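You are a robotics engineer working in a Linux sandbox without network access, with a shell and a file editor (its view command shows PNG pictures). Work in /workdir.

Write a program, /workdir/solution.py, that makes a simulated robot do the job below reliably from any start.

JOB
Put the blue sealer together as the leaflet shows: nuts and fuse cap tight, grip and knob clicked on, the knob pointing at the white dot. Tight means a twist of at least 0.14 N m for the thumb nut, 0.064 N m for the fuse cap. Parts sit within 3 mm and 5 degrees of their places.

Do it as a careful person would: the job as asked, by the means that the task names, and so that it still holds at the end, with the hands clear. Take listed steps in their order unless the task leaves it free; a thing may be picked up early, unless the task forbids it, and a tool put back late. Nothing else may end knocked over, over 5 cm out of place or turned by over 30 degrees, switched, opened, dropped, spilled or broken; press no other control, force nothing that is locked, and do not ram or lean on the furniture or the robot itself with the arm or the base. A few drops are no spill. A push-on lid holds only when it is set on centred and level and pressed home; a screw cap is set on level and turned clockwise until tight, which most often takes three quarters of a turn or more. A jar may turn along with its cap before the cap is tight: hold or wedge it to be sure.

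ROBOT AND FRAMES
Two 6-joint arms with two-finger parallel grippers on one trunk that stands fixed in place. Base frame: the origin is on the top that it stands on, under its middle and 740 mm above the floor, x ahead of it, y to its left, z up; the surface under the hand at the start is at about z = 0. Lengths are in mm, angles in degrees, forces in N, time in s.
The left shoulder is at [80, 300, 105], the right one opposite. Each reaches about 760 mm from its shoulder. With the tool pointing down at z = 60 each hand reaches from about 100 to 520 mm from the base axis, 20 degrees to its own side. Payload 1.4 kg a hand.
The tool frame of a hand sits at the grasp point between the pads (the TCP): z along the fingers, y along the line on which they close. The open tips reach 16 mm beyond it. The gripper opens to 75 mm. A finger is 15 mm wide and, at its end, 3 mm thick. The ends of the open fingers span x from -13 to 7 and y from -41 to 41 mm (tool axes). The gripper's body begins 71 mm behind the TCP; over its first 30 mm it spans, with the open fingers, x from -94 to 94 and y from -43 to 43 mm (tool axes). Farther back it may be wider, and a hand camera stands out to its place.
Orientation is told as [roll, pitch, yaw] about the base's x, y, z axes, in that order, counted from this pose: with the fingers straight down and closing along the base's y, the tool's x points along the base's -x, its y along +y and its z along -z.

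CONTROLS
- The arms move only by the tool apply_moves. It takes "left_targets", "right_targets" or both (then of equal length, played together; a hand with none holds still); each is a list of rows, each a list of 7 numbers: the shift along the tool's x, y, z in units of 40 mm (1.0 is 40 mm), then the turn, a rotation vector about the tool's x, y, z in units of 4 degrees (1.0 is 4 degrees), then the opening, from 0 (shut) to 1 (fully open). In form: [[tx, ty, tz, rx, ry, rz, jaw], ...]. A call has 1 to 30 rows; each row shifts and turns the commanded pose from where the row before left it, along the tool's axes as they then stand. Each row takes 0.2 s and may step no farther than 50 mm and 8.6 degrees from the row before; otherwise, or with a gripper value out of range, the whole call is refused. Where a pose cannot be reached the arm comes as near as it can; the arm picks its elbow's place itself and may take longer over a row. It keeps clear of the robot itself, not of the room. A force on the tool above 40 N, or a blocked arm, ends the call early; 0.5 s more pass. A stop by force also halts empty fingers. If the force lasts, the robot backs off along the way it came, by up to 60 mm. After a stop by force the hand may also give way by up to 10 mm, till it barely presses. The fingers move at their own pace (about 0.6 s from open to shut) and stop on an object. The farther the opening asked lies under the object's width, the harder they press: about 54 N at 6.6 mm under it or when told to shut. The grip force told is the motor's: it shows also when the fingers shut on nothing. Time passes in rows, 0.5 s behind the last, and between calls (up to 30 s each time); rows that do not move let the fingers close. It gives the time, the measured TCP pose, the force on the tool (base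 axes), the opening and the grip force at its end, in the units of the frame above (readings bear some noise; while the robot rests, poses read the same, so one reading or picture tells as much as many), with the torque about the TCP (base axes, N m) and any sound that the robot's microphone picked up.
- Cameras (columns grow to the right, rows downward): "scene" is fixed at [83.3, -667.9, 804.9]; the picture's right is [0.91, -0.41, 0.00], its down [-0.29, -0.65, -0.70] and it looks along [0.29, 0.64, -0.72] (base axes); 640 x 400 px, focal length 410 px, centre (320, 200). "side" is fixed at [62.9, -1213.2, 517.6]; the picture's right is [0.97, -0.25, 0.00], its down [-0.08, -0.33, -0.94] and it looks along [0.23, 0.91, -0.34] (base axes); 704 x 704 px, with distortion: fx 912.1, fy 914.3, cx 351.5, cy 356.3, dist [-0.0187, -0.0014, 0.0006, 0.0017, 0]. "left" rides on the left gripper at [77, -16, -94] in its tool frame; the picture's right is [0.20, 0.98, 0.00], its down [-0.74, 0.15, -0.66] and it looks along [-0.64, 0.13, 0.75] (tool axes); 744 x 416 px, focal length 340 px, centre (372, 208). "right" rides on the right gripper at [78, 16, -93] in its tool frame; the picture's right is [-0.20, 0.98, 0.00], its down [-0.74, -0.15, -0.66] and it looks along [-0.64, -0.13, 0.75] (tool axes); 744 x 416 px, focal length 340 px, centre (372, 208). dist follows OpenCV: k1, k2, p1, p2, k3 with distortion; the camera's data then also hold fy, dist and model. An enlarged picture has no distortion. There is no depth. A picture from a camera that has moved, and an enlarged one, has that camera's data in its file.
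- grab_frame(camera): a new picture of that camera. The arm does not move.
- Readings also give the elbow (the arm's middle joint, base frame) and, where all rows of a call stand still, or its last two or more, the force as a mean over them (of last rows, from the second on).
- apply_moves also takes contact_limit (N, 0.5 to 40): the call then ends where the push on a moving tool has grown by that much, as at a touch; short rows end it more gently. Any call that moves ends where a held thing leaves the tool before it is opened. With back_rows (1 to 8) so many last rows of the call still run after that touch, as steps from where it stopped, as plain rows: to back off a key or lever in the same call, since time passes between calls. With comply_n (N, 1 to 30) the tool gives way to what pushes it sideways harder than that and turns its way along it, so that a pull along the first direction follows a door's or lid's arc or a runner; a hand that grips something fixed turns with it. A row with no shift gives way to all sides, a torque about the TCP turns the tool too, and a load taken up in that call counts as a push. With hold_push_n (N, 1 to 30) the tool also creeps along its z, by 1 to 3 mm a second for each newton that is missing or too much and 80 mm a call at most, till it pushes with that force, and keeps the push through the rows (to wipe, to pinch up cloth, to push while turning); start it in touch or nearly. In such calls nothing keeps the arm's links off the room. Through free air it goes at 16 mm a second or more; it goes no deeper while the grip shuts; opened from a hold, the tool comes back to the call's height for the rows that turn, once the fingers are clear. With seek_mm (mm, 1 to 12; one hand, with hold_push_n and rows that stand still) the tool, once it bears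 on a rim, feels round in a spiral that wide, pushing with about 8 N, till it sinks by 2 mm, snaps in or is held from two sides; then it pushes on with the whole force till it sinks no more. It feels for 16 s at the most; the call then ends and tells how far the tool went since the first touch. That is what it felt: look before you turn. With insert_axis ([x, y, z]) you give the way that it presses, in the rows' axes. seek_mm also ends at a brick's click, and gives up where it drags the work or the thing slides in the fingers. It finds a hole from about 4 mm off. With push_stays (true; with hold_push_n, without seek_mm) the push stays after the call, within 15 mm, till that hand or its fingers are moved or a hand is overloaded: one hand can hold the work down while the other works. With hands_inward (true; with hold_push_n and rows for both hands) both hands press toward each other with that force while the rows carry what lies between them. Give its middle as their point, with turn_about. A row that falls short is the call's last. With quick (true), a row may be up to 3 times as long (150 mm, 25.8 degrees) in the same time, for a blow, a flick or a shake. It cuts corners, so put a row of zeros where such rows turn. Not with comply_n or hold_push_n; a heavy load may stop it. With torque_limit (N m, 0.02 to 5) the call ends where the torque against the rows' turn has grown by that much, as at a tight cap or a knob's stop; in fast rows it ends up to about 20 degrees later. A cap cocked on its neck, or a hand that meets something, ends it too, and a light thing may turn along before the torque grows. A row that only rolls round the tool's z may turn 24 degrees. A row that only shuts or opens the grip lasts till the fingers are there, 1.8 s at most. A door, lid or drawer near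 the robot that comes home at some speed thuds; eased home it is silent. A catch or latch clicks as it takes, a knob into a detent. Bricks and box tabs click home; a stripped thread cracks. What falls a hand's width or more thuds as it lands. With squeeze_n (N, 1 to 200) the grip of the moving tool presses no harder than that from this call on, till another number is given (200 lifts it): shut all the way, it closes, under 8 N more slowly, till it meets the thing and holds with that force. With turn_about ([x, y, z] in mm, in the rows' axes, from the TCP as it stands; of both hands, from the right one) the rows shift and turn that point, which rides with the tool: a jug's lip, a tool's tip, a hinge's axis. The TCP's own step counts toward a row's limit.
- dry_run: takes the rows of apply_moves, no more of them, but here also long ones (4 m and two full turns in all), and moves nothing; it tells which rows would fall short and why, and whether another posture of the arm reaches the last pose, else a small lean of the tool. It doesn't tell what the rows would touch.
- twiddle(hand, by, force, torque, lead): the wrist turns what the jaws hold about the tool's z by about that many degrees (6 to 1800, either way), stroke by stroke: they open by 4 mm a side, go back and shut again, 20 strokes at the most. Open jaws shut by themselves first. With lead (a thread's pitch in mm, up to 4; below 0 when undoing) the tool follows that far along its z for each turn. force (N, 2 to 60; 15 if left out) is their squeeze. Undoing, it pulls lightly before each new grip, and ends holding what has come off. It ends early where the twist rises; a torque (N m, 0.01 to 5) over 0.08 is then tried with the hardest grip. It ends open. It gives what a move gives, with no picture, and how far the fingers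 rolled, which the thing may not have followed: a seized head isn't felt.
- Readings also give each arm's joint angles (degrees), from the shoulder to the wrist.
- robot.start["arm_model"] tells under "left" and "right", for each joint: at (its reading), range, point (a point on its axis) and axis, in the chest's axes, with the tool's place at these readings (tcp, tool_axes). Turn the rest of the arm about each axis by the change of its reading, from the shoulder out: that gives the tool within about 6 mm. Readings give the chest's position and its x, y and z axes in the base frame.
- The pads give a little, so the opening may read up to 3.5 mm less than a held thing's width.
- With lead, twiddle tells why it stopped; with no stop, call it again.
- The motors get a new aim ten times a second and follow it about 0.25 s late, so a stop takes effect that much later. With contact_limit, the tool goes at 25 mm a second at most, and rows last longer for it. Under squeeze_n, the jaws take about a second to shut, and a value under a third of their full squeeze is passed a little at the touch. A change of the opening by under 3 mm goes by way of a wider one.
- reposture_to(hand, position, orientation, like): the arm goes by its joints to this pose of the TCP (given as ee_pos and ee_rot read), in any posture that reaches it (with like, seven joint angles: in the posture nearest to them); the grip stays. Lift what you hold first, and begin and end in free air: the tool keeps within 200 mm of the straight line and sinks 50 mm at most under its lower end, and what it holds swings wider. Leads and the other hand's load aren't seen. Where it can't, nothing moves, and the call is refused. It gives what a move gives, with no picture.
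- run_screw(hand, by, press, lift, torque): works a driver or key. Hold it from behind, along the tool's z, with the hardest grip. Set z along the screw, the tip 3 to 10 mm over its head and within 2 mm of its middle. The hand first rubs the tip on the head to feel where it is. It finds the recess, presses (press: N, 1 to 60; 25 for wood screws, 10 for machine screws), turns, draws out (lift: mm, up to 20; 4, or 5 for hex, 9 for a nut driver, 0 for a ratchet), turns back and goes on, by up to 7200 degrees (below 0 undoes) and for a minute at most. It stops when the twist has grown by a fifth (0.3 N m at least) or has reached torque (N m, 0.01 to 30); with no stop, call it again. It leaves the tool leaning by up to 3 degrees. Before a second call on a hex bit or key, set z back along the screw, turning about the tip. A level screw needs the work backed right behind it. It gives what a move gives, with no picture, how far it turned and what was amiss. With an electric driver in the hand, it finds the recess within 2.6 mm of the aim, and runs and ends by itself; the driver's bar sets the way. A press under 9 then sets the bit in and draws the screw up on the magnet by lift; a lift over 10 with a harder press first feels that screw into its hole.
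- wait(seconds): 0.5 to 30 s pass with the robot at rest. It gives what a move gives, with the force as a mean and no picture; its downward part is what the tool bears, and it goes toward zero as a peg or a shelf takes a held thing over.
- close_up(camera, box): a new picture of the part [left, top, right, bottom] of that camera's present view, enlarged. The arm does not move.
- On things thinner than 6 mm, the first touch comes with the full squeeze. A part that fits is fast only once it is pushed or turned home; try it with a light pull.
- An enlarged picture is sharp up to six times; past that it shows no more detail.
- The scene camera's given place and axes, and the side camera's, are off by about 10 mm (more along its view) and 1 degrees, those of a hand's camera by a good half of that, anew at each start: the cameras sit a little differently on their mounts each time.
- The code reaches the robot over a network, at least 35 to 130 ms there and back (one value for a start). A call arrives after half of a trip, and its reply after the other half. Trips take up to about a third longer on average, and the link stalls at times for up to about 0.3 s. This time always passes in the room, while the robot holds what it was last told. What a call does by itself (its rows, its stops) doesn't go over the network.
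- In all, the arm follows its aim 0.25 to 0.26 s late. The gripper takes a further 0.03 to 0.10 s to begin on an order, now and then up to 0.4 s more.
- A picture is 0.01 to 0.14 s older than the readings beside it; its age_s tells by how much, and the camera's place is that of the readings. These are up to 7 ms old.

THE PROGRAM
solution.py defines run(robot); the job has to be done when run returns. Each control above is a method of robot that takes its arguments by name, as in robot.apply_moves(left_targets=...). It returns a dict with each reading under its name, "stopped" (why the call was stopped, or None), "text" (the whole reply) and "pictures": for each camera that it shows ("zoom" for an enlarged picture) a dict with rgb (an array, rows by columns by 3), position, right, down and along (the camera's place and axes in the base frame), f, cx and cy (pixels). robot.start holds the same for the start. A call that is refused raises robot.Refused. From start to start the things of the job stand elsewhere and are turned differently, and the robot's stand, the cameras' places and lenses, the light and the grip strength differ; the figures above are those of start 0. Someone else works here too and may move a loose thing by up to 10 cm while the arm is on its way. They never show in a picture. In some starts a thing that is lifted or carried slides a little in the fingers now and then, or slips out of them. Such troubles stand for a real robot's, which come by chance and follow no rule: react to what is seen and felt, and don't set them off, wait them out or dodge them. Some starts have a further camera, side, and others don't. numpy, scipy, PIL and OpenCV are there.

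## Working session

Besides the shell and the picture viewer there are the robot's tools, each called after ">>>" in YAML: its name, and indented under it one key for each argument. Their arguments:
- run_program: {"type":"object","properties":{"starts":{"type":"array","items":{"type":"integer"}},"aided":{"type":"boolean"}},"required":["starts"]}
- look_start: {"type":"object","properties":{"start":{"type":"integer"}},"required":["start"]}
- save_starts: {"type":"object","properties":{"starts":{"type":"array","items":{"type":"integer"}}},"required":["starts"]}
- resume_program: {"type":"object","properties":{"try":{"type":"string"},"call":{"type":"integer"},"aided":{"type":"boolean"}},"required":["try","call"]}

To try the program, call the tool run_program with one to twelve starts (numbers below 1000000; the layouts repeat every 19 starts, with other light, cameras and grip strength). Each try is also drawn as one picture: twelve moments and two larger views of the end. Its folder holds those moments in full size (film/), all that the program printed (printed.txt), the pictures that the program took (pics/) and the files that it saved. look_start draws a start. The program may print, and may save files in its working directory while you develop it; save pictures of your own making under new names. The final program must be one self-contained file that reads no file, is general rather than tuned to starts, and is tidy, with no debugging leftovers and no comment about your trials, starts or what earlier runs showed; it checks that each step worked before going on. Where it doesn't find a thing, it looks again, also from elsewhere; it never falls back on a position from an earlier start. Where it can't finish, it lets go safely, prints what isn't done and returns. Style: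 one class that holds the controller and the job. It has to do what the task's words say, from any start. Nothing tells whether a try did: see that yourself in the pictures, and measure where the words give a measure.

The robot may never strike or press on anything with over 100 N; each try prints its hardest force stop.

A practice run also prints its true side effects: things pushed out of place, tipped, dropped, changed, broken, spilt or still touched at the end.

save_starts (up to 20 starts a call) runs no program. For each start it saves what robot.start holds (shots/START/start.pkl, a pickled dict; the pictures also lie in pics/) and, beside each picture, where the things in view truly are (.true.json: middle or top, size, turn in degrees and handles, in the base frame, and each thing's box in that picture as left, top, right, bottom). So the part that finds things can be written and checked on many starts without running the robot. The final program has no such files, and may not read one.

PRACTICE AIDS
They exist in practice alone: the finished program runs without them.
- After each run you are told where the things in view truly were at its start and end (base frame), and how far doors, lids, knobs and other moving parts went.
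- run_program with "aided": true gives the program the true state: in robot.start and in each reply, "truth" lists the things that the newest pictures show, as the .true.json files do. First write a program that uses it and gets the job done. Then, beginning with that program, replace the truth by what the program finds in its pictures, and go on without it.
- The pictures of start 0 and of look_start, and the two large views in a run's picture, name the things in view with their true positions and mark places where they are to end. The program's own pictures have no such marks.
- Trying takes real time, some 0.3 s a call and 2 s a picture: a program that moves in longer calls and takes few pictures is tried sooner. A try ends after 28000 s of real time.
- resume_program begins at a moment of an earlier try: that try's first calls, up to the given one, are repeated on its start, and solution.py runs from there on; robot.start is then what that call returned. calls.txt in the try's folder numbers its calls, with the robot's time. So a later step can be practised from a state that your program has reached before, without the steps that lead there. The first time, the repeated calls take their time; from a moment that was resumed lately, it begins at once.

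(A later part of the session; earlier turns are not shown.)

```bash
cd /workdir; cat src/d_job.py
```

```text
# ---------------------------------------------------------------- the job

FULL_OPENING = 75.0
ROW_MM, ROW_DEGREES = 42.0, 7.5
SAFE_HEIGHT = 65.0  # above whatever may lie unseen on the table
PARKED = np.array([0, -45, 15, -10, 0, 0.0])
FRICTION = np.array([0.25, 0.52, 0.46, 0.37, 0.35, 0.34])  # how far each joint trails its command
RUN_UP = np.array([0.75, 0.9, 0.9, -0.9, -0.8, 0.8])  # the way from just above a posture into it


class Setback(Exception):
    """A step did not work out and has to be tried anew."""


@dataclass(eq=False)
class Part:
    """A part that is not yet in its place: where it lies, or how it is held, or where it was lost."""
    kind: SimpleNamespace
    pose: np.ndarray = None
    in_hand: np.ndarray = None
    grasp: int = None
    lost_at: np.ndarray = None
    fallen: bool = False
    clicked: bool = False

    def middle(self):
        return self.lost_at if self.pose is None else apply(self.pose, self.kind.middle)[0]

    def lose(self):
        self.lost_at, self.pose, self.in_hand, self.fallen = self.middle(), None, None, True

    def caught_at(self, opening):
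        width = self.kind.widths[self.grasp]
        return opening > max(width - 4.5, 1)


class SealerAssembly:
    """Drives both arms through the assembly."""

    def __init__(self, robot):
        self.robot, self.reply = robot, robot.start
        self.random = np.random.default_rng(1)
        self.aim = {hand: read_tool(self.reply, hand) for hand in SIDES}
        self.jaw = dict.fromkeys(SIDES, FULL_OPENING)
        self.roots, self.offsets = dict(ROOTS), {hand: np.zeros(6) for hand in SIDES}
        self.sag, self.arrivals = {hand: np.zeros(6) for hand in SIDES}, dict.fromkeys(SIDES, 0)
        self.mount = {hand: self.told_mount(hand) for hand in SIDES}
        self.grey = {hand: np.median(hue_of(LOGS[robot.start["pictures"][hand]["rgb"]]), (0, 1)) for hand in SIDES}
        self.load = dict.fromkeys(SIDES)
        self.base, self.base_lost, self.sealer, self.fixtures = None, False, list(BASE), []
        self.parts = [Part(kind) for kind, _ in STEPS]
        self.first_mount, self.survey_views, self.setbacks = None, [], 0
        self.mistakes, self.refused = [], {hand: [] for hand in SIDES}
        self.limits = np.array([(-200, -390, 90), (570, 390, 800)], float)

    def note(self, *words):
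        pass

    # -------- state

    def told_mount(self, hand):
        picture = self.robot.start["pictures"][hand]
        camera = shift(*picture["position"])
        camera[:3, :3] = Rotation.from_matrix(np.transpose([picture[k] for k in ("right", "down", "along")])).as_matrix()
        return inverse(self.aim[hand]) @ camera

    def joints(self, hand):
        return read_joints(self.reply, hand) + self.offsets[hand]

    def tool(self, hand):
        return tool_at(self.roots[hand], self.joints(hand))

    def opening(self, hand):
        return self.reply[hand + "_grip_width"]

    def call(self, control, **arguments):
        try:
            reply = getattr(self.robot, control)(**arguments)
        except self.robot.Refused as refusal:
            raise Setback(f"{control} was refused: {refusal}") from refusal
        if "left_ee_pos" in reply:
            self.reply = reply
        return reply

    def check_loads(self):
        """Takes note of a load that has clicked home or slipped out of the fingers."""
        for hand, part in self.load.items():
            if part is not None and not part.caught_at(self.opening(hand)):
                part.pose, self.load[hand] = self.tool(hand) @ part.in_hand, None
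                part.lose()
                raise Setback(f"the {part.kind.name} slipped out of the {hand} hand")
            if part is not None and part.kind.clicks:
                part.clicked |= "snap" in str(self.reply.get("heard"))

    # -------- what is in the way

    def things(self, without=()):
        """The bodies and pose of everything that stands in the room."""
        loose = [(part.kind.bodies, part.pose) for part in self.parts if part.pose is not None and part not in without]
        bench = [] if self.base is None else [(self.sealer, self.base), (NEXT_PLACE, shift(470, self.base[1, 3] - 440) @ LEANING)]
        return [(STAND, SAME)] + self.fixtures + loose + bench

    def gaps(self, middles, radii, without=(), floor=True):
        """How far balls stay from the things, the walls and the table; beyond 30 mm, only roughly."""
        gaps = np.minimum(middles - self.limits[0], self.limits[1] - middles)[..., :2 + floor].min(-1) - radii
        radii = np.broadcast_to(radii, gaps.shape)
        for bodies, pose in self.things(without):
            corners = corners_of(bodies)
            near = length(middles - apply(pose, corners.mean(0))) - radii < length(corners - corners.mean(0)).max() + 30
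            gaps[near] = np.minimum(gaps[near], distance_to(bodies, apply(inverse(pose), middles[near])) - radii[near])
        return gaps

    def clearance(self, hand, joints, opening, load=(), without=(), other=None, aloof=0):
        """How far the arm, in each of the given postures, stays from everything. The robot itself keeps it well
        away from its trunk and shoulders, and it is to stay `aloof` from the other arm."""
        joints, rival = np.atleast_2d(joints), OTHER[hand]
        middles, radii = arm_balls(hand, self.roots[hand], joints, opening, load)
        upper_arm, wrist, body = len(LINK_BALLS[1]), sum(map(len, LINK_BALLS.values())), len(radii) - len(load)
        gaps = self.gaps(middles[:, upper_arm:], radii[upper_arm:], without).min(1)
        gaps = np.minimum(gaps, (distance_to(STAND, middles[:, upper_arm:body]) - radii[upper_arm:body]).min(1) - 26)
        for i in range(upper_arm + 4):
            gaps = np.minimum(gaps, (length(middles[:, wrist:] - middles[:, i:i + 1]) - radii[wrist:] - radii[i]).min(1) - 18 * (i < upper_arm))
        others = arm_balls(rival, self.roots[rival], self.joints(rival) if other is None else other, self.opening(rival),
                           () if self.load[rival] in without else self.load_balls(rival))
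        return np.minimum(gaps, apart(middles, radii, *others) - aloof)

    def height(self, hand, joints, load=()):
        """How far above the table a hand and its load stay."""
        middles, radii = arm_balls(hand, self.roots[hand], joints, self.jaw[hand], load)
        return (middles[..., Z] - radii).min(-1)

    def leeway(self, hand, joints):
        """How many degrees a posture keeps from the ends of the joints' travel."""
        read = joints - self.offsets[hand]
        return np.minimum(np.minimum(read - LOWEST, HIGHEST - read).min(-1), joints[..., 2] - LOWEST[2])

    def load_balls(self, hand):
        part = self.load[hand]
        return () if part is None else np.c_[apply(part.in_hand, part.kind.balls[:, :3]), part.kind.balls[:, 3]]

    # -------- moving

    def play(self, hand, poses, **options):
        """Commands the tool through poses (as the robot reads them), in rows as long as may be."""
        path, stretch = [self.aim[hand]], 3 if options.get("quick") else 1
        for pose in poses:
            step = step_between(path[-1], pose)
            count = int(max(length(step[:3]) / (ROW_MM + 6), length(step[3:]) / (ROW_DEGREES + 0.8)) / stretch) + 1
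            path += list(path[-1] @ nudge(np.outer(np.arange(1, count + 1) / count, step)))
        for first in range(0, len(path) - 1, 30):
            some = np.array(path[first:first + 31])
            rows = np.c_[step_between(some[:-1], some[1:]) / [40, 40, 40, 4, 4, 4], np.full(len(some) - 1, self.jaw[hand] / FULL_OPENING)]
            reply = self.call("apply_moves", **{hand + "_targets": rows.tolist()}, **options)
            short = any("out of reach" in key for key in reply)
            self.aim[hand] = read_tool(reply, hand) if reply["stopped"] or short else some[-1]
            self.check_loads()
            if short and length(step_between(self.aim[hand], path[-1])) > 15:
                self.refused[hand] += [self.joints(hand), joints_for(ROOTS[hand], path[-1]) + self.offsets[hand]]
                return "out of reach"
            if reply["stopped"] and "left the tool" in reply["stopped"] and self.load[hand] is None:
                return self.play(hand, path[-1:], **options)
            if reply["stopped"]:
                return reply["stopped"]
        return None

    def route(self, hand, goal):
        """Postures that lead to the goal, on a low arch or by way of another, as clear of things as its ends allow."""
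        start, load, root = self.joints(hand), self.load_balls(hand), self.roots[hand]
        opening = max(self.opening(hand), self.jaw[hand])
        ends = self.clearance(hand, np.array([start, goal]), opening, load)
        margin = np.minimum(ends[0] - 2 + np.arange(33), ends[1] - 2 + np.arange(33)[::-1])
        leeway = np.linspace(*self.leeway(hand, np.array([start, goal])), 33).clip(None, 3) - 0.5
        arch = shift(z=np.outer([0, 15, 30, 50, 75, 110], np.interp(np.arange(33), [0, 6, 26, 32], [0, 1, 1, 0])))
        arches = joints_for(root, arch @ tool_at(root, np.linspace(start, goal, 33)))
        wildness = np.linspace(0, 1, 300)[:, None] ** 0.75
        vias = (start + goal) / 2 + wildness * (self.random.normal(size=(300, 6)) * [30, 45, 45, 40, 30, 30] - [0, 25, 5, -10, 0, 0])
        vias = vias.clip(LOWEST + 8, HIGHEST - 8)
        floor = np.linspace(*self.height(hand, np.array([start, goal]), load), 33).clip(None, SAFE_HEIGHT) - 3

        def paths(needed):
            yield from arches[(abs(np.diff(arches, axis=1)).max((1, 2)) < 20) & (self.random.random(6) > self.setbacks / 10)]
            for via in vias[self.clearance(hand, vias, opening, load) >= needed[16]]:
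                yield np.vstack([np.linspace(start, via, 17)[:-1], np.linspace(via, goal, 17)])

        for needed in (np.minimum(margin, 15), np.minimum(margin, 6)):
            for path in paths(needed):
                if (self.leeway(hand, path) >= leeway).all() and (self.height(hand, path, load) >= floor).all() and all(
                        (self.clearance(hand, path[some], opening, load) >= needed[some]).all() for some in (np.s_[4::4], np.s_[1:])):
                    return path
        raise Setback("there is no free way")

    def go(self, hand, goal):
        """Moves through free air to a posture."""
        path = self.route(hand, goal)
        fine = np.vstack([np.linspace(a, b, 6)[1:] for a, b in zip(path, path[1:])])
        poses = tool_at(ROOTS[hand], fine - self.offsets[hand])
        steps = step_between(poses[:-1], poses[1:])
        effort = np.cumsum(np.maximum(length(steps[:, :3]) / ROW_MM, length(steps[:, 3:]) / ROW_DEGREES))
        marks = np.searchsorted(effort, np.linspace(0, effort[-1], int(effort[-1]) + 2)[1:-1])
        stopped = self.play(hand, [*poses[marks + 1], poses[-1]])
        self.sag[hand], self.arrivals[hand] = np.zeros(6), 0
        if stopped:
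            raise Setback(f"the {hand} arm was stopped: {stopped}")

    def posture(self, hand, tool):
        """The posture for a pose of the tool, which is leaned outward if it has to be to get there."""
        x, y, _ = place_of(inverse(self.roots[hand]) @ tool)
        radial = shift(*place_of(tool)) @ turn(Z, np.degrees(np.arctan2(y, x)))
        joints = joints_for(self.roots[hand], radial @ turn(Y, -np.arange(0, 40, 0.5)) @ inverse(radial) @ tool)
        within = self.leeway(hand, joints) > 1.5
        if not within.any():
            raise Setback("a pose is out of reach")
        return joints[within.argmax()]

    def lead(self, hand, postures, **options):
        """Leads the arm through postures, each joint aimed ahead by as much as sag and friction hold it back.
        Tells why it was stopped, if it was."""
        aims, trailing, heading = [], self.joints(hand), np.zeros(6)
        for posture in postures:
            moved = abs(posture - trailing) > 0.08
            heading, trailing = np.where(moved, np.sign(posture - trailing), heading), np.where(moved, posture, trailing)
            aims.append(posture + self.sag[hand] + FRICTION * heading - self.offsets[hand])
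        return self.play(hand, tool_at(ROOTS[hand], np.clip(aims, LOWEST, HIGHEST)), **options)

    def steer(self, hand, postures, **options):
        stopped = self.lead(hand, postures, **options)
        if stopped:
            raise Setback(f"the {hand} arm was stopped: {stopped}")

    def glide(self, hand, *tools, pace=4.0):
        """Moves the tool on straight lines through poses, by `pace` mm or degrees a row."""
        path = [self.tool(hand)]
        for tool in tools:
            step = step_between(path[-1], tool)
            count = int(max(length(step[:3]), length(step[3:])) / pace) + 1
            path += list(path[-1] @ nudge(np.outer(np.arange(1, count + 1) / count, step)))
        self.steer(hand, [self.posture(hand, tool) for tool in path[1:]])

    def arrive(self, hand, tool, within, points=((0, 0, 0),)):
        """Brings the tool to a pose near by, so that some points of it come within a distance of their places.
        The joints stick and have backlash, so they always come up to their angles from the same side."""
        goal = self.posture(hand, tool)
        places = apply(tool_at(self.roots[hand], goal), points)
        for attempt in range(6):
            self.steer(hand, goal - np.outer([1, 1, 2 / 3, 1 / 3, 0], RUN_UP))
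            self.arrivals[hand] += 1
            self.sag[hand] += (goal - self.joints(hand)) / min(self.arrivals[hand], 3)
            miss = length((apply(self.tool(hand), points) - places) * [1, 1, 0.5]).max()
            self.note("arrive", attempt, miss, self.sag[hand].copy())
            if miss < within * (1 + attempt / 8):
                break

    def grip(self, hand, opening, **options):
        self.jaw[hand] = min(opening, FULL_OPENING)
        self.play(hand, [self.aim[hand]], **options)

    # -------- looking

    def blockers(self, hand, tool, opening):
        """What may block the sight of a hand's camera: its own fingers first, then the arms."""
        other = links(self.roots[OTHER[hand]], self.joints(OTHER[hand]))
        own = links(self.roots[hand], joints_for(self.roots[hand], tool))
        return ([(hand_bodies(opening), tool, 1.0), (LINK_BODIES[1], own[1], 0), (hand_bodies(self.opening(OTHER[hand])), other[6], 2.0)]
                + [(bodies, other[link], 0) for link, bodies in LINK_BODIES.items()])

    def look(self, hand, at=None):
        """A new picture from a hand's camera, enlarged round the given points."""
        camera = self.tool(hand) @ self.mount[hand]
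        if at is None:
            picture = self.call("grab_frame", camera=hand)["pictures"][hand]
        else:
            whole = make_view(self.robot.start["pictures"][hand], camera)
            pixels = project(whole, at).clip(0, whole.size)
            half = whole.size / 2 * np.clip((np.ptp(pixels, axis=0) / whole.size).max(), 0.25, 1)
            middle = ((pixels.min(0) + pixels.max(0)) / 2).clip(half, whole.size - half)
            picture = self.call("close_up", camera=hand, box=[round(x) for x in (*middle - half, *middle + half)])["pictures"]["zoom"]
        view = make_view(picture, camera, self.blockers(hand, self.tool(hand), self.opening(hand)), self.grey[hand])
        view.hand, view.read = hand, read_joints(self.reply, hand)
        return view

    def park(self, hand):
        if abs(self.joints(hand) - PARKED).max() > 8:
            self.go(hand, PARKED)

    def nearest(self, place):
        return min(SIDES, key=lambda hand: abs(length(place - place_of(self.roots[hand])) - 280))

    def vantage(self, hand, points, distance, worth=None, unlike=(), crossing=()):
        """A posture from which a hand's camera sees the points well, from above or `crossing` some directions,
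        and how well it sees each. Postures far from those in `unlike` are preferred."""
        across = len(crossing) > 0
        count = 5000 if across else 2500
        worth = np.ones(len(points)) if worth is None else worth
        lens = make_view(self.robot.start["pictures"][hand], self.mount[hand], [(hand_bodies(self.jaw[hand]), SAME, 4.0)])
        pixels = grid(np.arange(4, lens.size[0], 8), np.arange(4, lens.size[1], 8))
        rays = np.c_[(pixels - lens.centre) / lens.focal, np.ones(len(pixels))]
        free = np.pad(in_sight(lens, apply(lens.camera, 400 * rays)).reshape(lens.size // 8), 1)
        aims = points[self.random.choice(len(points), count, p=worth / worth.sum())]
        azimuth = np.degrees(np.arctan2(aims[:, 1] - 300 * SIDES[hand], aims[:, 0] - 60))
        pitch, lean, roll, right, down, far = self.random.uniform(
            (-60, -45 - 20 * across, -112, -0.5, -0.5, distance[0]), (15, 45 + 20 * across, 112, 0.5, -0.1, distance[1]), (count, 6)).T
        tools = turn(Z, azimuth) @ turn(Y, pitch) @ turn(X, lean) @ turn(Z, roll) @ DOWN
        sights = unit(np.c_[right, down, np.ones(count)]) * far[:, None]
        tools = shift(*(aims - apply(tools @ lens.camera, sights[:, None])[:, 0]).T) @ tools
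        joints = joints_for(self.roots[hand], tools)
        reached = (self.leeway(hand, joints) > 7) & (tools[:, Z, 3] > SAFE_HEIGHT + 25)
        joints, cameras = joints[reached], tools[reached] @ lens.camera
        local = apply(inverse(cameras), points)
        u, v = np.moveaxis(((local[..., :2] / local[..., 2:].clip(1) * lens.focal + lens.centre) // 8 + 1).clip(0, np.array(free.shape) - 1).astype(int), -1, 0)
        steep = (cameras[:, None, 2, 3] - points[:, 2]) / length(local)
        angle = (steep - 0.4) / 0.4
        if across:
            angle = (1 - (unit(place_of(cameras)[:, None] - points) @ np.transpose(crossing)) ** 2).prod(-1)
            angle *= np.interp(steep, [0.15, 0.35, 0.6, 0.9], [0, 1, 1, 0.5])
        quality = free[u, v] * angle.clip(0, 1) * (np.mean(distance) / length(local)).clip(0, 1) ** (2 - across)
        liking = 1 - abs(joints - self.joints(hand)).max(1) / 900
        if len(unlike):
            liking = np.min([length((joints - other) * [1, 1, 1, 1, 1, 0.5]).clip(0, 70) for other in unlike], 0)
        ranked = np.argsort(-(quality @ worth) * liking)[:700]
        ranked = ranked[self.clearance(hand, joints[ranked], self.jaw[hand], self.load_balls(hand), aloof=30) > 18][:40 if across else 10]
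        if not len(ranked):
            raise Setback("there is no place to look from")
        arms = self.blockers(hand, self.tool(hand), self.jaw[hand])[2:] + [(*thing, 0) for thing in self.things(self.parts)]
        for i in ranked:
            lens.camera = cameras[i]
            lens.blockers = arms + [(LINK_BODIES[1], links(self.roots[hand], joints[i])[1], 0)]
            quality[i] *= in_sight(lens, points + UP)
        best = max(ranked, key=lambda i: quality[i] @ worth * liking[i])
        return joints[best], quality[best]

    # -------- calibration

    def calibrate_mount(self, hand):
        """Finds where a hand's camera sits from the way it sees the fingers."""
        fingers = hand_bodies(self.opening(hand))
        tips = [(x, y, z) for x, z in ((0, 28), (0, -25)) for y in (-52, 52)]
        views = [self.look(hand), self.look(hand, apply(self.tool(hand), tips))]
        for view in views:
            view.camera, view.blockers = self.mount[hand], []
        shifts = grid(*[np.arange(-18, 18.1, 1.5)] * 3, [0], [0], [0])
        tool, score = fit(views, fingers, SAME, (6, 6, 6, 0.35, 0.35, 0.35), 10, search(views[:1], fingers, SAME, shifts, 2.5)[0])
        if score < 0.4:
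            raise Setback("the fingers were not made out")
        self.mount[hand] = inverse(tool) @ self.mount[hand]

    def locate_base(self, view):
        """The base's pose in a picture, wherever it stands, or None."""
        slack = (40, 40, 40, 6, 6, 6)

        def merit(pose):
            return likeness(view, self.sealer, pose) * (abs(pose[2, 3] - BASE_HEIGHT) < 45 and pose[2, 2] > 0.98)

        if self.base is not None:
            pose = fit([view], self.sealer, self.base, slack, 8)[0]
            if merit(pose) > 0.5:
                return pose
        blueness = LOGS[cv2.blur(view.rgb, (7, 7))] @ TINTS["blue"]
        blue = cv2.morphologyEx(np.uint8(blueness - np.median(blueness) > 0.5), cv2.MORPH_CLOSE, np.ones((11, 11)))
        thickness = cv2.distanceTransform(blue, cv2.DIST_L2, 3)
        middle = on_level(view, np.array(np.unravel_index(thickness.argmax(), thickness.shape)[::-1]), 35)
        pixel = view.focal / length(middle - place_of(view.camera))
        guesses = shift(*middle[:2], BASE_HEIGHT) @ turn(Z, np.arange(0, 360, 7.5)) @ shift(-15, 30)
        coarse = [search([view], BASE[:2], guess, steps_round(guess, view, spaced(64, 8), spaced(30, 30), along=spaced(104, 8)), 5 * pixel, 60)
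                  for guess in guesses]
        found = []
        for guess, _ in sorted(coarse, key=lambda result: -result[1])[:6]:
            for bodies, size in ((BASE[:2], 4), (self.sealer, 3), (self.sealer, 1.5)):
                steps = steps_round(guess, view, spaced(2 * size, size), spaced(6 * size, 3 * size), spaced(size, size), spaced(size, size / 2))
                guess = search([view], bodies, guess, steps, 0.8 * size * pixel)[0]
            found.append(fit([view], self.sealer, guess, slack, 10)[0])
        pose = max(found, key=merit)
        self.note("base", merit(pose))
        return pose if merit(pose) > 0.45 else None

    def calibrate_arms(self, poses, sightings, views):
        """Finds the errors of the arms, and the poses of things on the table, that explain the sightings best.
        A sighting is a view, the number of a thing, some points of it and the pose in which the camera saw it."""
        spread = np.r_[1, 1, 1, 3, 2, 3, 0.5, 0.3, 0.5, 0.35, 0.35, 0.35, 15, 6, 4, 0.7, 0.7, 0.01]
        hands, reads, things, marks, seen = map(np.array, zip(*[
            (view.hand, view.read, thing, mark, apply(pose, mark)[0]) for view, thing, points, pose in sightings for mark in points]))
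        first = {hand: read_joints(self.robot.start, hand) for hand in SIDES}

        def adopt(values):
            for hand, (offsets, mount, root) in zip(SIDES, (values[:36].reshape(2, 18) * spread).reshape(2, 3, 6)):
                self.offsets[hand], self.mount[hand] = offsets, nudge(mount) @ self.first_mount[hand]
                self.roots[hand] = ROOTS[hand] @ nudge(root)
            x, y, yaw = values[36:].reshape(-1, 3).T * 50
            return shift(*(place_of(poses) + np.c_[x, y, 0 * x]).T) @ turn(Z, yaw) @ shift(*-place_of(poses).T) @ poses

        def misfit(values):
            points, misfits = apply(adopt(values)[things], marks[:, None]), [values]
            for hand in SIDES:
                mine = hands == hand
                tools = tool_at(self.roots[hand], np.vstack([first[hand], reads[mine]]) + self.offsets[hand])
                expected = apply(inverse(tools[1:] @ self.mount[hand]), points[mine])[:, 0]
                misfits += [(place_of(tools[0]) - self.robot.start[hand + "_ee_pos"]) / 4,
                            ((unit(expected) - unit(seen[mine])) * length(seen[mine])[:, None]).ravel()]
            return np.concatenate(misfits)

        solution = least_squares(misfit, np.zeros(36 + 3 * len(poses)), loss="soft_l1", f_scale=2, max_nfev=25)
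        poses = adopt(solution.x)
        self.note("misfit", len(sightings), np.sqrt(np.mean(solution.fun[len(solution.x):] ** 2)), np.median(abs(solution.fun[len(solution.x):])))
        for view in views:
            tool = tool_at(self.roots[view.hand], view.read + self.offsets[view.hand])
            view.camera, view.blockers[0] = tool @ self.mount[view.hand], (hand_bodies(FULL_OPENING), tool, 1.5)
        return poses

    def calibrate(self):
        """Finds the base and looks at it from several postures of each arm."""
        for hand in SIDES:
            self.play(hand, [shift(z=25) @ self.aim[hand]])
            self.park(hand)
            self.calibrate_mount(hand)
        self.first_mount, sightings, views = dict(self.mount), [], self.survey_views
        table = grid(np.arange(250, 500, 40), np.arange(-300, 420, 40), [BASE_HEIGHT])
        unseen = np.ones(len(table))
        for hand in SIDES:
            tried = []
            while sum(view.hand == hand for view, *_ in sightings) < 4:
                if len(tried) > 12:
                    raise Setback("the base was not found")
                if self.base is None:
                    joints, quality = self.vantage(hand, table, (300, 450), unseen)
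                    unseen *= 1 - 0.7 * quality
                else:
                    joints, _ = self.vantage(hand, apply(self.base, BASE_TOP), (180, 400), unlike=tried)
                tried.append(joints)
                self.go(hand, joints)
                views.append(self.look(hand))
                pose = self.locate_base(views[-1])
                if pose is not None:
                    sightings.append((views[-1], 0, marks_of(BASE), inverse(views[-1].camera) @ pose))
                    self.base, = self.calibrate_arms(levelled(pose, BASE_HEIGHT)[None], sightings, views)
            self.park(hand)

    def relocate_base(self):
        """Looks for the base anew, for it may have been moved."""
        hand = self.nearest(place_of(self.base))
        self.park(OTHER[hand])
        self.go(hand, self.vantage(hand, apply(self.base, BASE_TOP), (280, 420))[0])
        pose = self.locate_base(self.look(hand))
        if pose is None:
            raise Setback("the base was not found")
        self.base, self.base_lost = levelled(pose, BASE_HEIGHT), False

    def recalibrate(self, views):
        """Calibrates the arms anew, with all things that have been found as landmarks."""
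        parts = [part for part in self.parts if part.pose is not None and part.kind.name not in (PIN.name, FUSE.name)]
        things = [(BASE, self.base), *self.fixtures, *((part.kind.bodies, part.pose) for part in parts)]
        sightings = []
        for number, ((bodies, pose), part) in enumerate(zip(things, [None] * (len(things) - len(parts)) + parts)):
            slack = (10, 10, 10, 2, 2, 2) if part is None else (5, 5, 1, 0.3, 0.3, 2)
            for view in best_views(self.screened(views, [part], bodies), bodies, pose, 16 if part is None else 5):
                guess = search([view], bodies, pose, steps_round(pose, view, spaced(9, 1.5)), 1.3)[0]
                guess = fit([view], bodies, guess, slack, 5)[0]
                if likeness(view, bodies, guess) > 0.5:
                    sightings.append((view, number, marks_of(bodies), inverse(view.camera) @ guess))
        self.base, *poses = self.calibrate_arms(np.array([pose for _, pose in things]), sightings, views)
        self.fixtures = [(bodies, poses.pop(0)) for bodies, _ in self.fixtures]
        for part in parts:
            part.pose = poses.pop(0)
```

```bash
cd /workdir; cat src/e_find.py src/f_plan.py
```

```text
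    # -------- finding things

    def screened(self, views, without=(), model=None):
        """The views, with all known things but some counted as blocking the sight."""
        things = [(bodies[bodies is BOARD:2], pose, 2.0) for bodies, pose in self.things(without) if bodies[0] is not (model or [None])[0]]
        return [altered(view, blockers=view.blockers + things) for view in views]

    def find_leaflet(self, views):
        found = []
        for y in (-100, 0, 100):
            foot = shift(self.base[0, 3] + 110, self.base[1, 3] + y)
            x, y, yaw = grid(spaced(96, 12), spaced(60, 12), spaced(9, 3)).T
            steps = step_between(foot @ LEANING, shift(x, y) @ foot @ turn(Z, yaw) @ LEANING)
            found.append(search(views, LEAFLET[:1], foot @ LEANING, steps, 6))
        pose, score = fit(views, LEAFLET[:1], max(found, key=lambda result: result[1])[0], (9, 9, 3, 0.2, 0.2, 3), 14)
        return pose if score > 0.45 else None

    def find_wall(self, views):
        """How far to the left the table ends at the wall, or None."""
        first = self.base[1, 3] + 200
        flats = flattened(views, ((60, 660), (first, first + 400)), 0, 2)
        lines = -sum(edge_field(logs, TINTS["any"], 1) * share for logs, share in flats).real.mean(1)
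        return first + 2 * np.argmax(lines > 0.9 * lines.max()) if lines.max() > 0.25 else None

    def spot(self, views, bodies, rest, period, area):
        """The poses and scores of what looks like a model that rests on the table, the best first."""
        radius = length(corners_of(bodies)[:, :2]).max()
        guesses = [guess for guess, _ in scan(views, bodies, rest, area, period, 6 if radius > 90 else 30)]
        if period == 360 and radius > 90:
            guesses += [guess @ turn(Z, 180) for guess in guesses]
        yaws = spaced(300 / radius * (radius > 30), 150 / radius)
        x, y, yaw = grid(spaced(7.5, 1.5), spaced(7.5, 1.5), yaws).T
        steps = step_between(rest, shift(x, y) @ turn(Z, yaw) @ rest)

        def mean(sightings):
            scores = sorted(score for score, _, _ in sightings)[-2:]
            return np.mean(scores) * (0.8 + 0.1 * len(scores)) if scores else 0

        def sighting(view, guess):
            guess = pointed(view, guess) if bodies is KNOB.bodies and guess[Z, Z] > 0.9 else guess
            pose = fit([view], bodies, guess, (3, 3, 0.3, 0.3, 0.3, 4), 3, axes=SAME)[0]
            return likeness(view, bodies, pose), pose, view

        found = [[(*search([view], bodies, guess, steps, 1.1)[::-1], view) for view in best_views(views, bodies, guess, 3)] for guess in guesses]
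        found = [[sighting(view, guess) for _, guess, view in sightings] for sightings in sorted(found, key=mean)[-12:] if sightings]
        return [(max(sightings, key=lambda seen: seen[0])[1], mean(sightings)) for sightings in sorted(found, key=mean)[::-1]]

    @property
    def board(self):
        return next((pose for bodies, pose in self.fixtures if bodies is BOARD), None)

    def work_area(self):
        return np.array([(15, self.limits[1, 0] - 20), (self.base[1, 3] - 480, self.limits[1, 1])])

    def doubts(self, kind, pose):
        """How often a close look has shown no such part at this place."""
        return sum(other is kind and length(apply(pose, kind.middle)[0] - place) < 15 for other, place in self.mistakes)

    def find_parts(self, views, kinds, area, least):
        """Looks through pictures for the parts whose places are not known."""
        for kind in kinds:
            missing = [part for part in self.parts if part.kind is kind and part.pose is None and part.in_hand is None]
            if not missing:
                continue
            seen, fallen = self.screened(views), any(part.fallen for part in missing)
            levels = [(0, area)]
            if self.board is not None and (fallen or kind in (PIN, ELEMENT)):
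                levels.append((14 if kind is ELEMENT else 8, np.transpose(extent(BOARD, self.board))[:2]))
            if fallen:
                levels += [(level, np.transpose(extent(BASE, self.base))[:2] + [-margin, margin])
                           for level, margin in [(BASE_HEIGHT, 15), (BASE_HEIGHT + 14, 15)] + [(BASE_HEIGHT / 2, 70)] * kind.long]
            found = [result for rest in kind.rests[:None if fallen else 1] for level, where in levels
                     for result in self.spot(seen, kind.bodies, shift(z=level) @ rest, kind.period if abs(rest[Z, Z]) > 0.9 else 360, where)]
            found = [(pose, score - 0.15 * self.doubts(kind, pose)) for pose, score in found]
            for pose, score in sorted(found, key=lambda result: -result[1]):
                room = self.gaps(apply(pose, kind.balls[[0, -1] if kind is ELEMENT else slice(None), :3]), 0, floor=False).min()
                self.note(kind.name, place_of(pose), score, room, pose[Z, :3])
                if missing and room > (-3 if fallen else 2) and score > least:
                    missing.pop().pose = pose

    def look_round(self, hand, cells, unseen):
        """Takes a picture of those cells of the table that have been seen least."""
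        self.park(OTHER[hand])
        self.go(hand, self.vantage(hand, cells, (260, 400), unseen + 1e-6)[0])
        return self.look(hand)

    def coverage(self, views, cells):
        """For each cell of the table, how much is left to be seen of it (1: all)."""
        unseen = 1.0 * (self.gaps(cells + 25 * UP, 0, self.parts, floor=False) > 0)
        for view in self.screened(views, self.parts):
            sight = place_of(view.camera) - cells
            seen = np.min([in_sight(view, cells + corner) for corner in grid([-15, 15], [-15, 15], [12])], 0)
            unseen *= 1 - 0.8 * seen * ((unit(sight)[:, 2] - 0.4) / 0.4).clip(0, 1) * (400 / length(sight)).clip(0, 1) ** 2
        return unseen

    def sweep(self, views, area, count):
        """Adds pictures of a part of the table, about `count` with each hand."""
        cells = grid(*(np.arange(low + 20, high - 10, 25) for low, high in area), [0])
        cells[(self.gaps(cells + 25 * UP, 0, self.parts, floor=False) < 0) & (length(cells - place_of(self.base)) < 185), Z] = BASE_HEIGHT
        for hand in sorted(SIDES, key=lambda hand: abs(self.joints(hand) - PARKED).max() < 8):
            mine = cells[:, 1] * SIDES[hand] > -60
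            for _ in range(round(2 * count * mine.mean())):
                views.append(self.look_round(hand, cells[mine], self.coverage(views, cells[mine]) ** 2))

    def survey(self):
        """Finds the leaflet, the wall, the board and the parts."""
        views, self.fixtures = self.survey_views, []
        self.limits[:, 1] = -600, max(self.limits[1, 1], self.base[1, 3] + 300)
        for _ in range(4):
            leaflet, wall = self.find_leaflet(self.screened(views)), self.find_wall(self.screened(views))
            if leaflet is not None and wall is not None:
                break
            self.sweep(views, self.work_area() + [(0, 0), (300, 150)], 1)
        else:
            raise Setback("the leaflet or the wall was not found")
        self.fixtures.append((LEAFLET, leaflet))
        self.limits[1, :2] = leaflet[0, 3] + 200, wall
        self.sweep(views, self.work_area(), 4)
        for least in (0.6, 0.5, 0.4):
            boards = [] if self.board is not None else self.spot(self.screened(views), BOARD, SAME, 360, self.work_area())
            if boards and boards[0][1] > 0.45:
                self.fixtures.append((BOARD, boards[0][0]))
            self.find_parts(views, (LEVER, BAR, ELEMENT, GRIP, NUT, COVER, STRIP, KNOB, CAP, PIN), self.work_area(), least)
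            self.recalibrate(views)
            if self.board is not None:
                next(part for part in self.parts if part.kind is FUSE).pose = self.board @ shift(-60, -30, 8)
            if all(part.pose is not None for part in self.parts):
                break
            self.sweep(views, self.work_area(), 2)
        self.limits[0, Z] = 0

    def refind(self, view, part, reach):
        """The pose of a part that lies within `reach` of where it was, and how well the picture shows it."""
        kind, pose = part.kind, part.pose
        view, = self.screened([view], [part])
        pixel = fineness(view, pose)
        for size in (reach / 6, reach / 18):
            shifts, turns = grid(spaced(6.1 * size, size), spaced(6.1 * size, size), [0]), np.outer(spaced(4.1 * size * kind.long, size), UP)
            pose = jostled([view], kind, pose, 0.6 * size * pixel, shifts, turns)[0]
        pose = pointed(view, pose) if kind is KNOB and pose[Z, Z] > 0.9 else pose
        pose = fit([view], kind.bodies, pose, (3, 3, 0.3, 0.4, 0.4, 4), max(4, 1.2 * pixel), axes=SAME)[0]
        return pose, likeness(view, kind.bodies, pose)

    def examine(self, part, hand):
        """Has a close look at a part from above, to make sure of it and of how it lies."""
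        kind = part.kind
        points = apply(part.pose, grid(*np.linspace(kind.low - 6, kind.high + 6, 3).T))
        framed = points + (25 if part.fallen else 12) * unit(points - points.mean(0))
        self.park(OTHER[hand])
        self.jaw[hand] = FULL_OPENING
        self.go(hand, self.vantage(hand, points, (190, 270))[0])
        views = [self.look(hand, framed)]
        if part.fallen:
            self.go(hand, self.vantage(hand, points, (190, 300), crossing=[unit(place_of(views[0].camera) - part.middle())])[0])
            views.append(self.look(hand, framed))
            self.note("guess", kind.name, part.pose, [v.n for v in views], self.base)
            found = [identify(self.screened(views, [part]), kind, part.pose)]
        else:
            found = [self.refind(views[0], part, 12)]
            if kind is LEVER:
                part.pose = part.pose @ turn(Z, 180)
                found.append(self.refind(views[0], part, 12))
        part.pose, score = max(found, key=lambda result: result[1])
        self.note("examined", kind.name, [result[1] for result in found], [v.n for v in views], part.pose, part.middle(), part.pose[Z, :3])
        if score < 0.35 - 0.05 * self.doubts(kind, part.pose) and (kind is not FUSE or part.fallen or self.setbacks > 1):
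            self.mistakes.append((kind, part.middle()))
            part.lose()
        return part.pose is not None

    def locate(self, kind):
        """The loose parts of a kind. One that is missing is looked for where it was lost and, if need be, everywhere."""
        parts, views = [part for part in self.parts if part.kind is kind], []
        for reach, least in ((130, 0.5), (160, 0.4), (250, 0.4), (900, 0.45), (900, 0.4), (900, 0.3)):
            places = [part.lost_at for part in parts if part.pose is None and part.lost_at is not None]
            if any(part.pose is not None for part in parts) and (reach > 250 or not places):
                break
            area = self.work_area()
            if places:
                area = (places[0][:2, None] + [-reach, reach]).clip(area[:, :1], area[:, 1:])
            self.jaw = dict.fromkeys(SIDES, FULL_OPENING)
            self.sweep(views, area, 1 + reach // 250)
            self.find_parts(views, [kind], area, least)
        if all(part.pose is None for part in parts):
            raise Setback(f"the {kind.name} was not found")
        return [part for part in parts if part.pose is not None]

    # -------- planning

    def toil(self, hand, tools, lift):
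        """How hard it is for a hand to be at each of some poses and to lift from there."""
        steep = -tools[..., 2, 2] > 0.57
        toil, tools = np.full(steep.shape, np.inf), tools[steep]
        joints = joints_for(self.roots[hand], tools)
        leeway = np.min([self.leeway(hand, joints), self.leeway(hand, joints_for(self.roots[hand], shift(*lift) @ tools))]
                        + [abs(joints - posture).max(1) - 8 for posture in self.refused[hand]], 0)
        tilt = np.degrees(np.arccos(-tools[:, 2, 2].clip(-1, 1)))
        toil[steep] = np.where(leeway > 4, (tilt / 25) ** 2 + (1 - leeway / 20).clip(0) ** 2 + (joints[:, 5] / 150) ** 2, np.inf)
        return toil

    def rate(self, hand, tools, extra, openings, lifts, part):
        """The costs of some poses of the tool, if the hand keeps clear of all but a part after each of the lifts.
        Only the most promising are worked out. After setbacks chance has a say, so that other ways are tried."""
        toil = self.toil(hand, tools, lifts[-1]) + extra + self.random.random(tools.shape[:-2]) * min(self.setbacks / 2, 2)
        costs, ranked = np.full(toil.shape, np.inf), np.argsort(toil, axis=None)[:np.isfinite(toil).sum()]
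        for first in range(0, len(ranked), 400):
            some = np.unravel_index(ranked[first:first + 400], toil.shape)
            clear = np.min([self.clearance(hand, joints_for(self.roots[hand], shift(*lift) @ tools[some]),
                                           np.broadcast_to(openings, toil.shape)[some], (), [part], PARKED) for lift in lifts], 0)
            costs[some] = toil[some] + np.where(clear > 0.3, 2 / clear.clip(1), np.inf)
            if np.isfinite(costs).sum() > 100:
                break
        return costs

    def options(self, hand, part, pose, lifts, room, extra=0.0):
        """For each grasp, the cost at the best of a part's like poses, with `room` beside the part, and that pose."""
        kind = part.kind
        poses = pose @ kind.turns
        costs = self.rate(hand, poses[:, None] @ kind.grasps, kind.awkward / 2 + extra, kind.widths + 2 * room, lifts, part)
        return costs.min(0), poses[costs.argmin(0)]

    def taking(self, hand, part, pose):
        return self.options(hand, part, pose, np.outer([0, 20], UP), 4)

    def fitting(self, hand, part, goal):
        """The options at a part's goal. The hand's camera has to see the base there, so it should not face away from it."""
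        kind, tools = part.kind, (goal @ part.kind.turns)[:, None] @ part.kind.grasps
        blind = ((tools[..., :3, X] * (BASE_TOP.mean(0) - place_of(tools))).sum(-1) / 90).clip(0)
        lifts = np.outer([kind.drop, kind.entry + 8], self.base[:3, :3] @ kind.way)
        return self.options(hand, part, self.base @ goal, lifts, 2, np.where(kind.rough, np.inf, blind))

    def resting_places(self, part, rest):
        """Poses on the table where a part may be set down, well clear of all else."""
        kind, middle = part.kind, 0.6 * self.base[1, 3]
        x, y, yaw = self.random.uniform((130, middle - 300, 0), (480, middle + 300, 360), (700, 3)).T
        poses = shift(x, y) @ turn(Z, yaw) @ rest
        gaps = self.gaps(apply(poses, kind.balls[:, :3]), kind.balls[:, 3], [part], floor=False).min(1)
        return poses[(gaps > 22) & (y > self.base[1, 3] - 330)][:200]

    def meeting(self, hand, part, grasp, other):
        """A low posture in which a hand holds a part by one grasp so that the other hand can take it by another."""
        kind, poses = part.kind, shift(*self.random.uniform((170, -220, 70), (450, 220, 240), (12000, 3)).T)
        poses[:, :3, :3] = Rotation.from_quat(self.random.normal(size=(len(poses), 4))).as_matrix()
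        postures = {who: np.array([joints_for(self.roots[who], poses @ tool @ shift(z=-back)) for back in (0, 55)])
                    for who, tool in ((hand, grasp), (OTHER[hand], other))}
        leeway = np.min([self.leeway(who, joints).min(0) for who, joints in postures.items()], 0)
        over_base = self.gaps(place_of(poses) * [1, 1, 0], 0, self.parts, floor=False) < 60
        load = np.c_[apply(inverse(grasp), kind.balls[:, :3]), kind.balls[:, 3]]
        for i in np.argsort(np.where(leeway > 10, poses[:, Z, 3] - 3 * leeway.clip(0, 25) + 50 * over_base, np.inf))[:min(60, (leeway > 10).sum())]:
            arms = [arm_balls(who, self.roots[who], joints[:1, i], kind.width + 10) for who, joints in postures.items()]
            if apart(*arms[0], arms[1][0][0], arms[1][1])[0] > -1 and all(
                    self.clearance(who, joints[:, i], FULL_OPENING, load if who == hand else (), [part], PARKED).min() > 18
                    for who, joints in postures.items()):
                return postures[hand][0, i]
        return None

    def handover(self, hand, part, costs, onward):
        """The best way for a hand to take a part and pass it to the other, given what each grasp costs either."""
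        kind, pairs = part.kind, []
        turned, second = grid(range(len(kind.turns)), np.flatnonzero(np.isfinite(onward))).astype(int).T
        others = kind.turns[turned] @ kind.grasps[second]
        middles, radii = hand_balls(OTHER[hand], kind.widths[second] + 12)
        for first in np.argsort(costs)[:min(16, np.isfinite(costs).sum())]:
            mine, sizes = hand_balls(hand, kind.widths[first] + 8)
            room = apart(apply(others, middles), radii, apply(kind.squared[first], mine), sizes)
            total = costs[first] + onward[second] + np.where(room > 0.5, 8 / room.clip(1), np.inf)
            pairs += [(total[i], first, i) for i in np.argsort(total)[:3] if np.isfinite(total[i])]
        for cost, first, i in sorted(pairs)[:12]:
            posture = self.meeting(hand, part, kind.squared[first], others[i])
            if posture is not None:
                return SimpleNamespace(cost=cost, grasp=first, posture=posture, turned=kind.turns[turned[i]], second=second[i])
        return None

    def plan(self, parts, goal):
        """Which of some like parts to take next, with which hand and grasp, and where to put it: at its goal or,
        where a new grasp does better, on the table or into the other hand. None if there is no way."""
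        kind, plans = parts[0].kind, []
        fits = {hand: self.fitting(hand, parts[0], goal) for hand in SIDES}
        takes = {(part, hand): self.taking(hand, part, part.pose) for part in parts for hand in SIDES}
        toppled = [part for part in parts if part.pose[Z, Z] < 0.7 and kind is not PIN]
        unsure = toppled if kind is KNOB else []

        def consider(puts, extra, final):
            for (part, hand), (costs, poses) in takes.items():
                total = costs + puts[hand][0] + (np.inf if final and part in unsure else extra)
                best = total.argmin()
                plans.append(SimpleNamespace(cost=total[best], part=part, hand=hand, grasp=best, start=poses[best],
                                             end=puts[hand][1][best], final=final, passing=None))

        def roughly(hand, costs):
            best = np.argsort(costs)[:40]
            tools = (places[:, None] @ kind.turns[::2 - kind.long])[:, :, None] @ kind.grasps[best]
            return (self.toil(hand, tools, 20 * UP) + costs[best]).min((1, 2))

        consider(fits, 0, True)
        if min(plan.cost for plan in plans) > 4 and kind is not FUSE:
            places = self.resting_places(parts[0], kind.rests[0])
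            there = np.min([roughly(hand, costs) for (_, hand), (costs, _) in takes.items()], 0)
            onward = np.min([roughly(hand, fits[hand][0]) for hand in SIDES], 0)
            for place in places[np.argsort(there + onward.clip(0, 20))[:5]]:
                puts = {hand: self.taking(hand, parts[0], place) for hand in SIDES}
                consider(puts, 1.5 + min(20, *((puts[hand][0] + fits[hand][0]).min() for hand in SIDES)), False)
        for (part, hand), (costs, poses) in takes.items():
            if min(plan.cost for plan in plans) > costs.min() + 9 and (part in toppled or kind is FUSE):
                onward, ends = fits[OTHER[hand]]
                spare = np.where(kind.rough | (kind is FUSE), np.inf, 6 + kind.awkward + 3 * (1 + kind.grasps[:, Z, Z]))
                passing = self.handover(hand, part, costs, spare if part in unsure else np.minimum(onward, spare))
                if passing is not None:
                    plans.append(SimpleNamespace(
                        cost=passing.cost + 6, part=part, hand=hand, grasp=passing.grasp, start=poses[passing.grasp], passing=passing,
                        end=ends[passing.second], final=np.isfinite(onward[passing.second]) and part not in unsure))
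        return min((plan for plan in plans if np.isfinite(plan.cost)), key=lambda plan: plan.cost, default=None)
```

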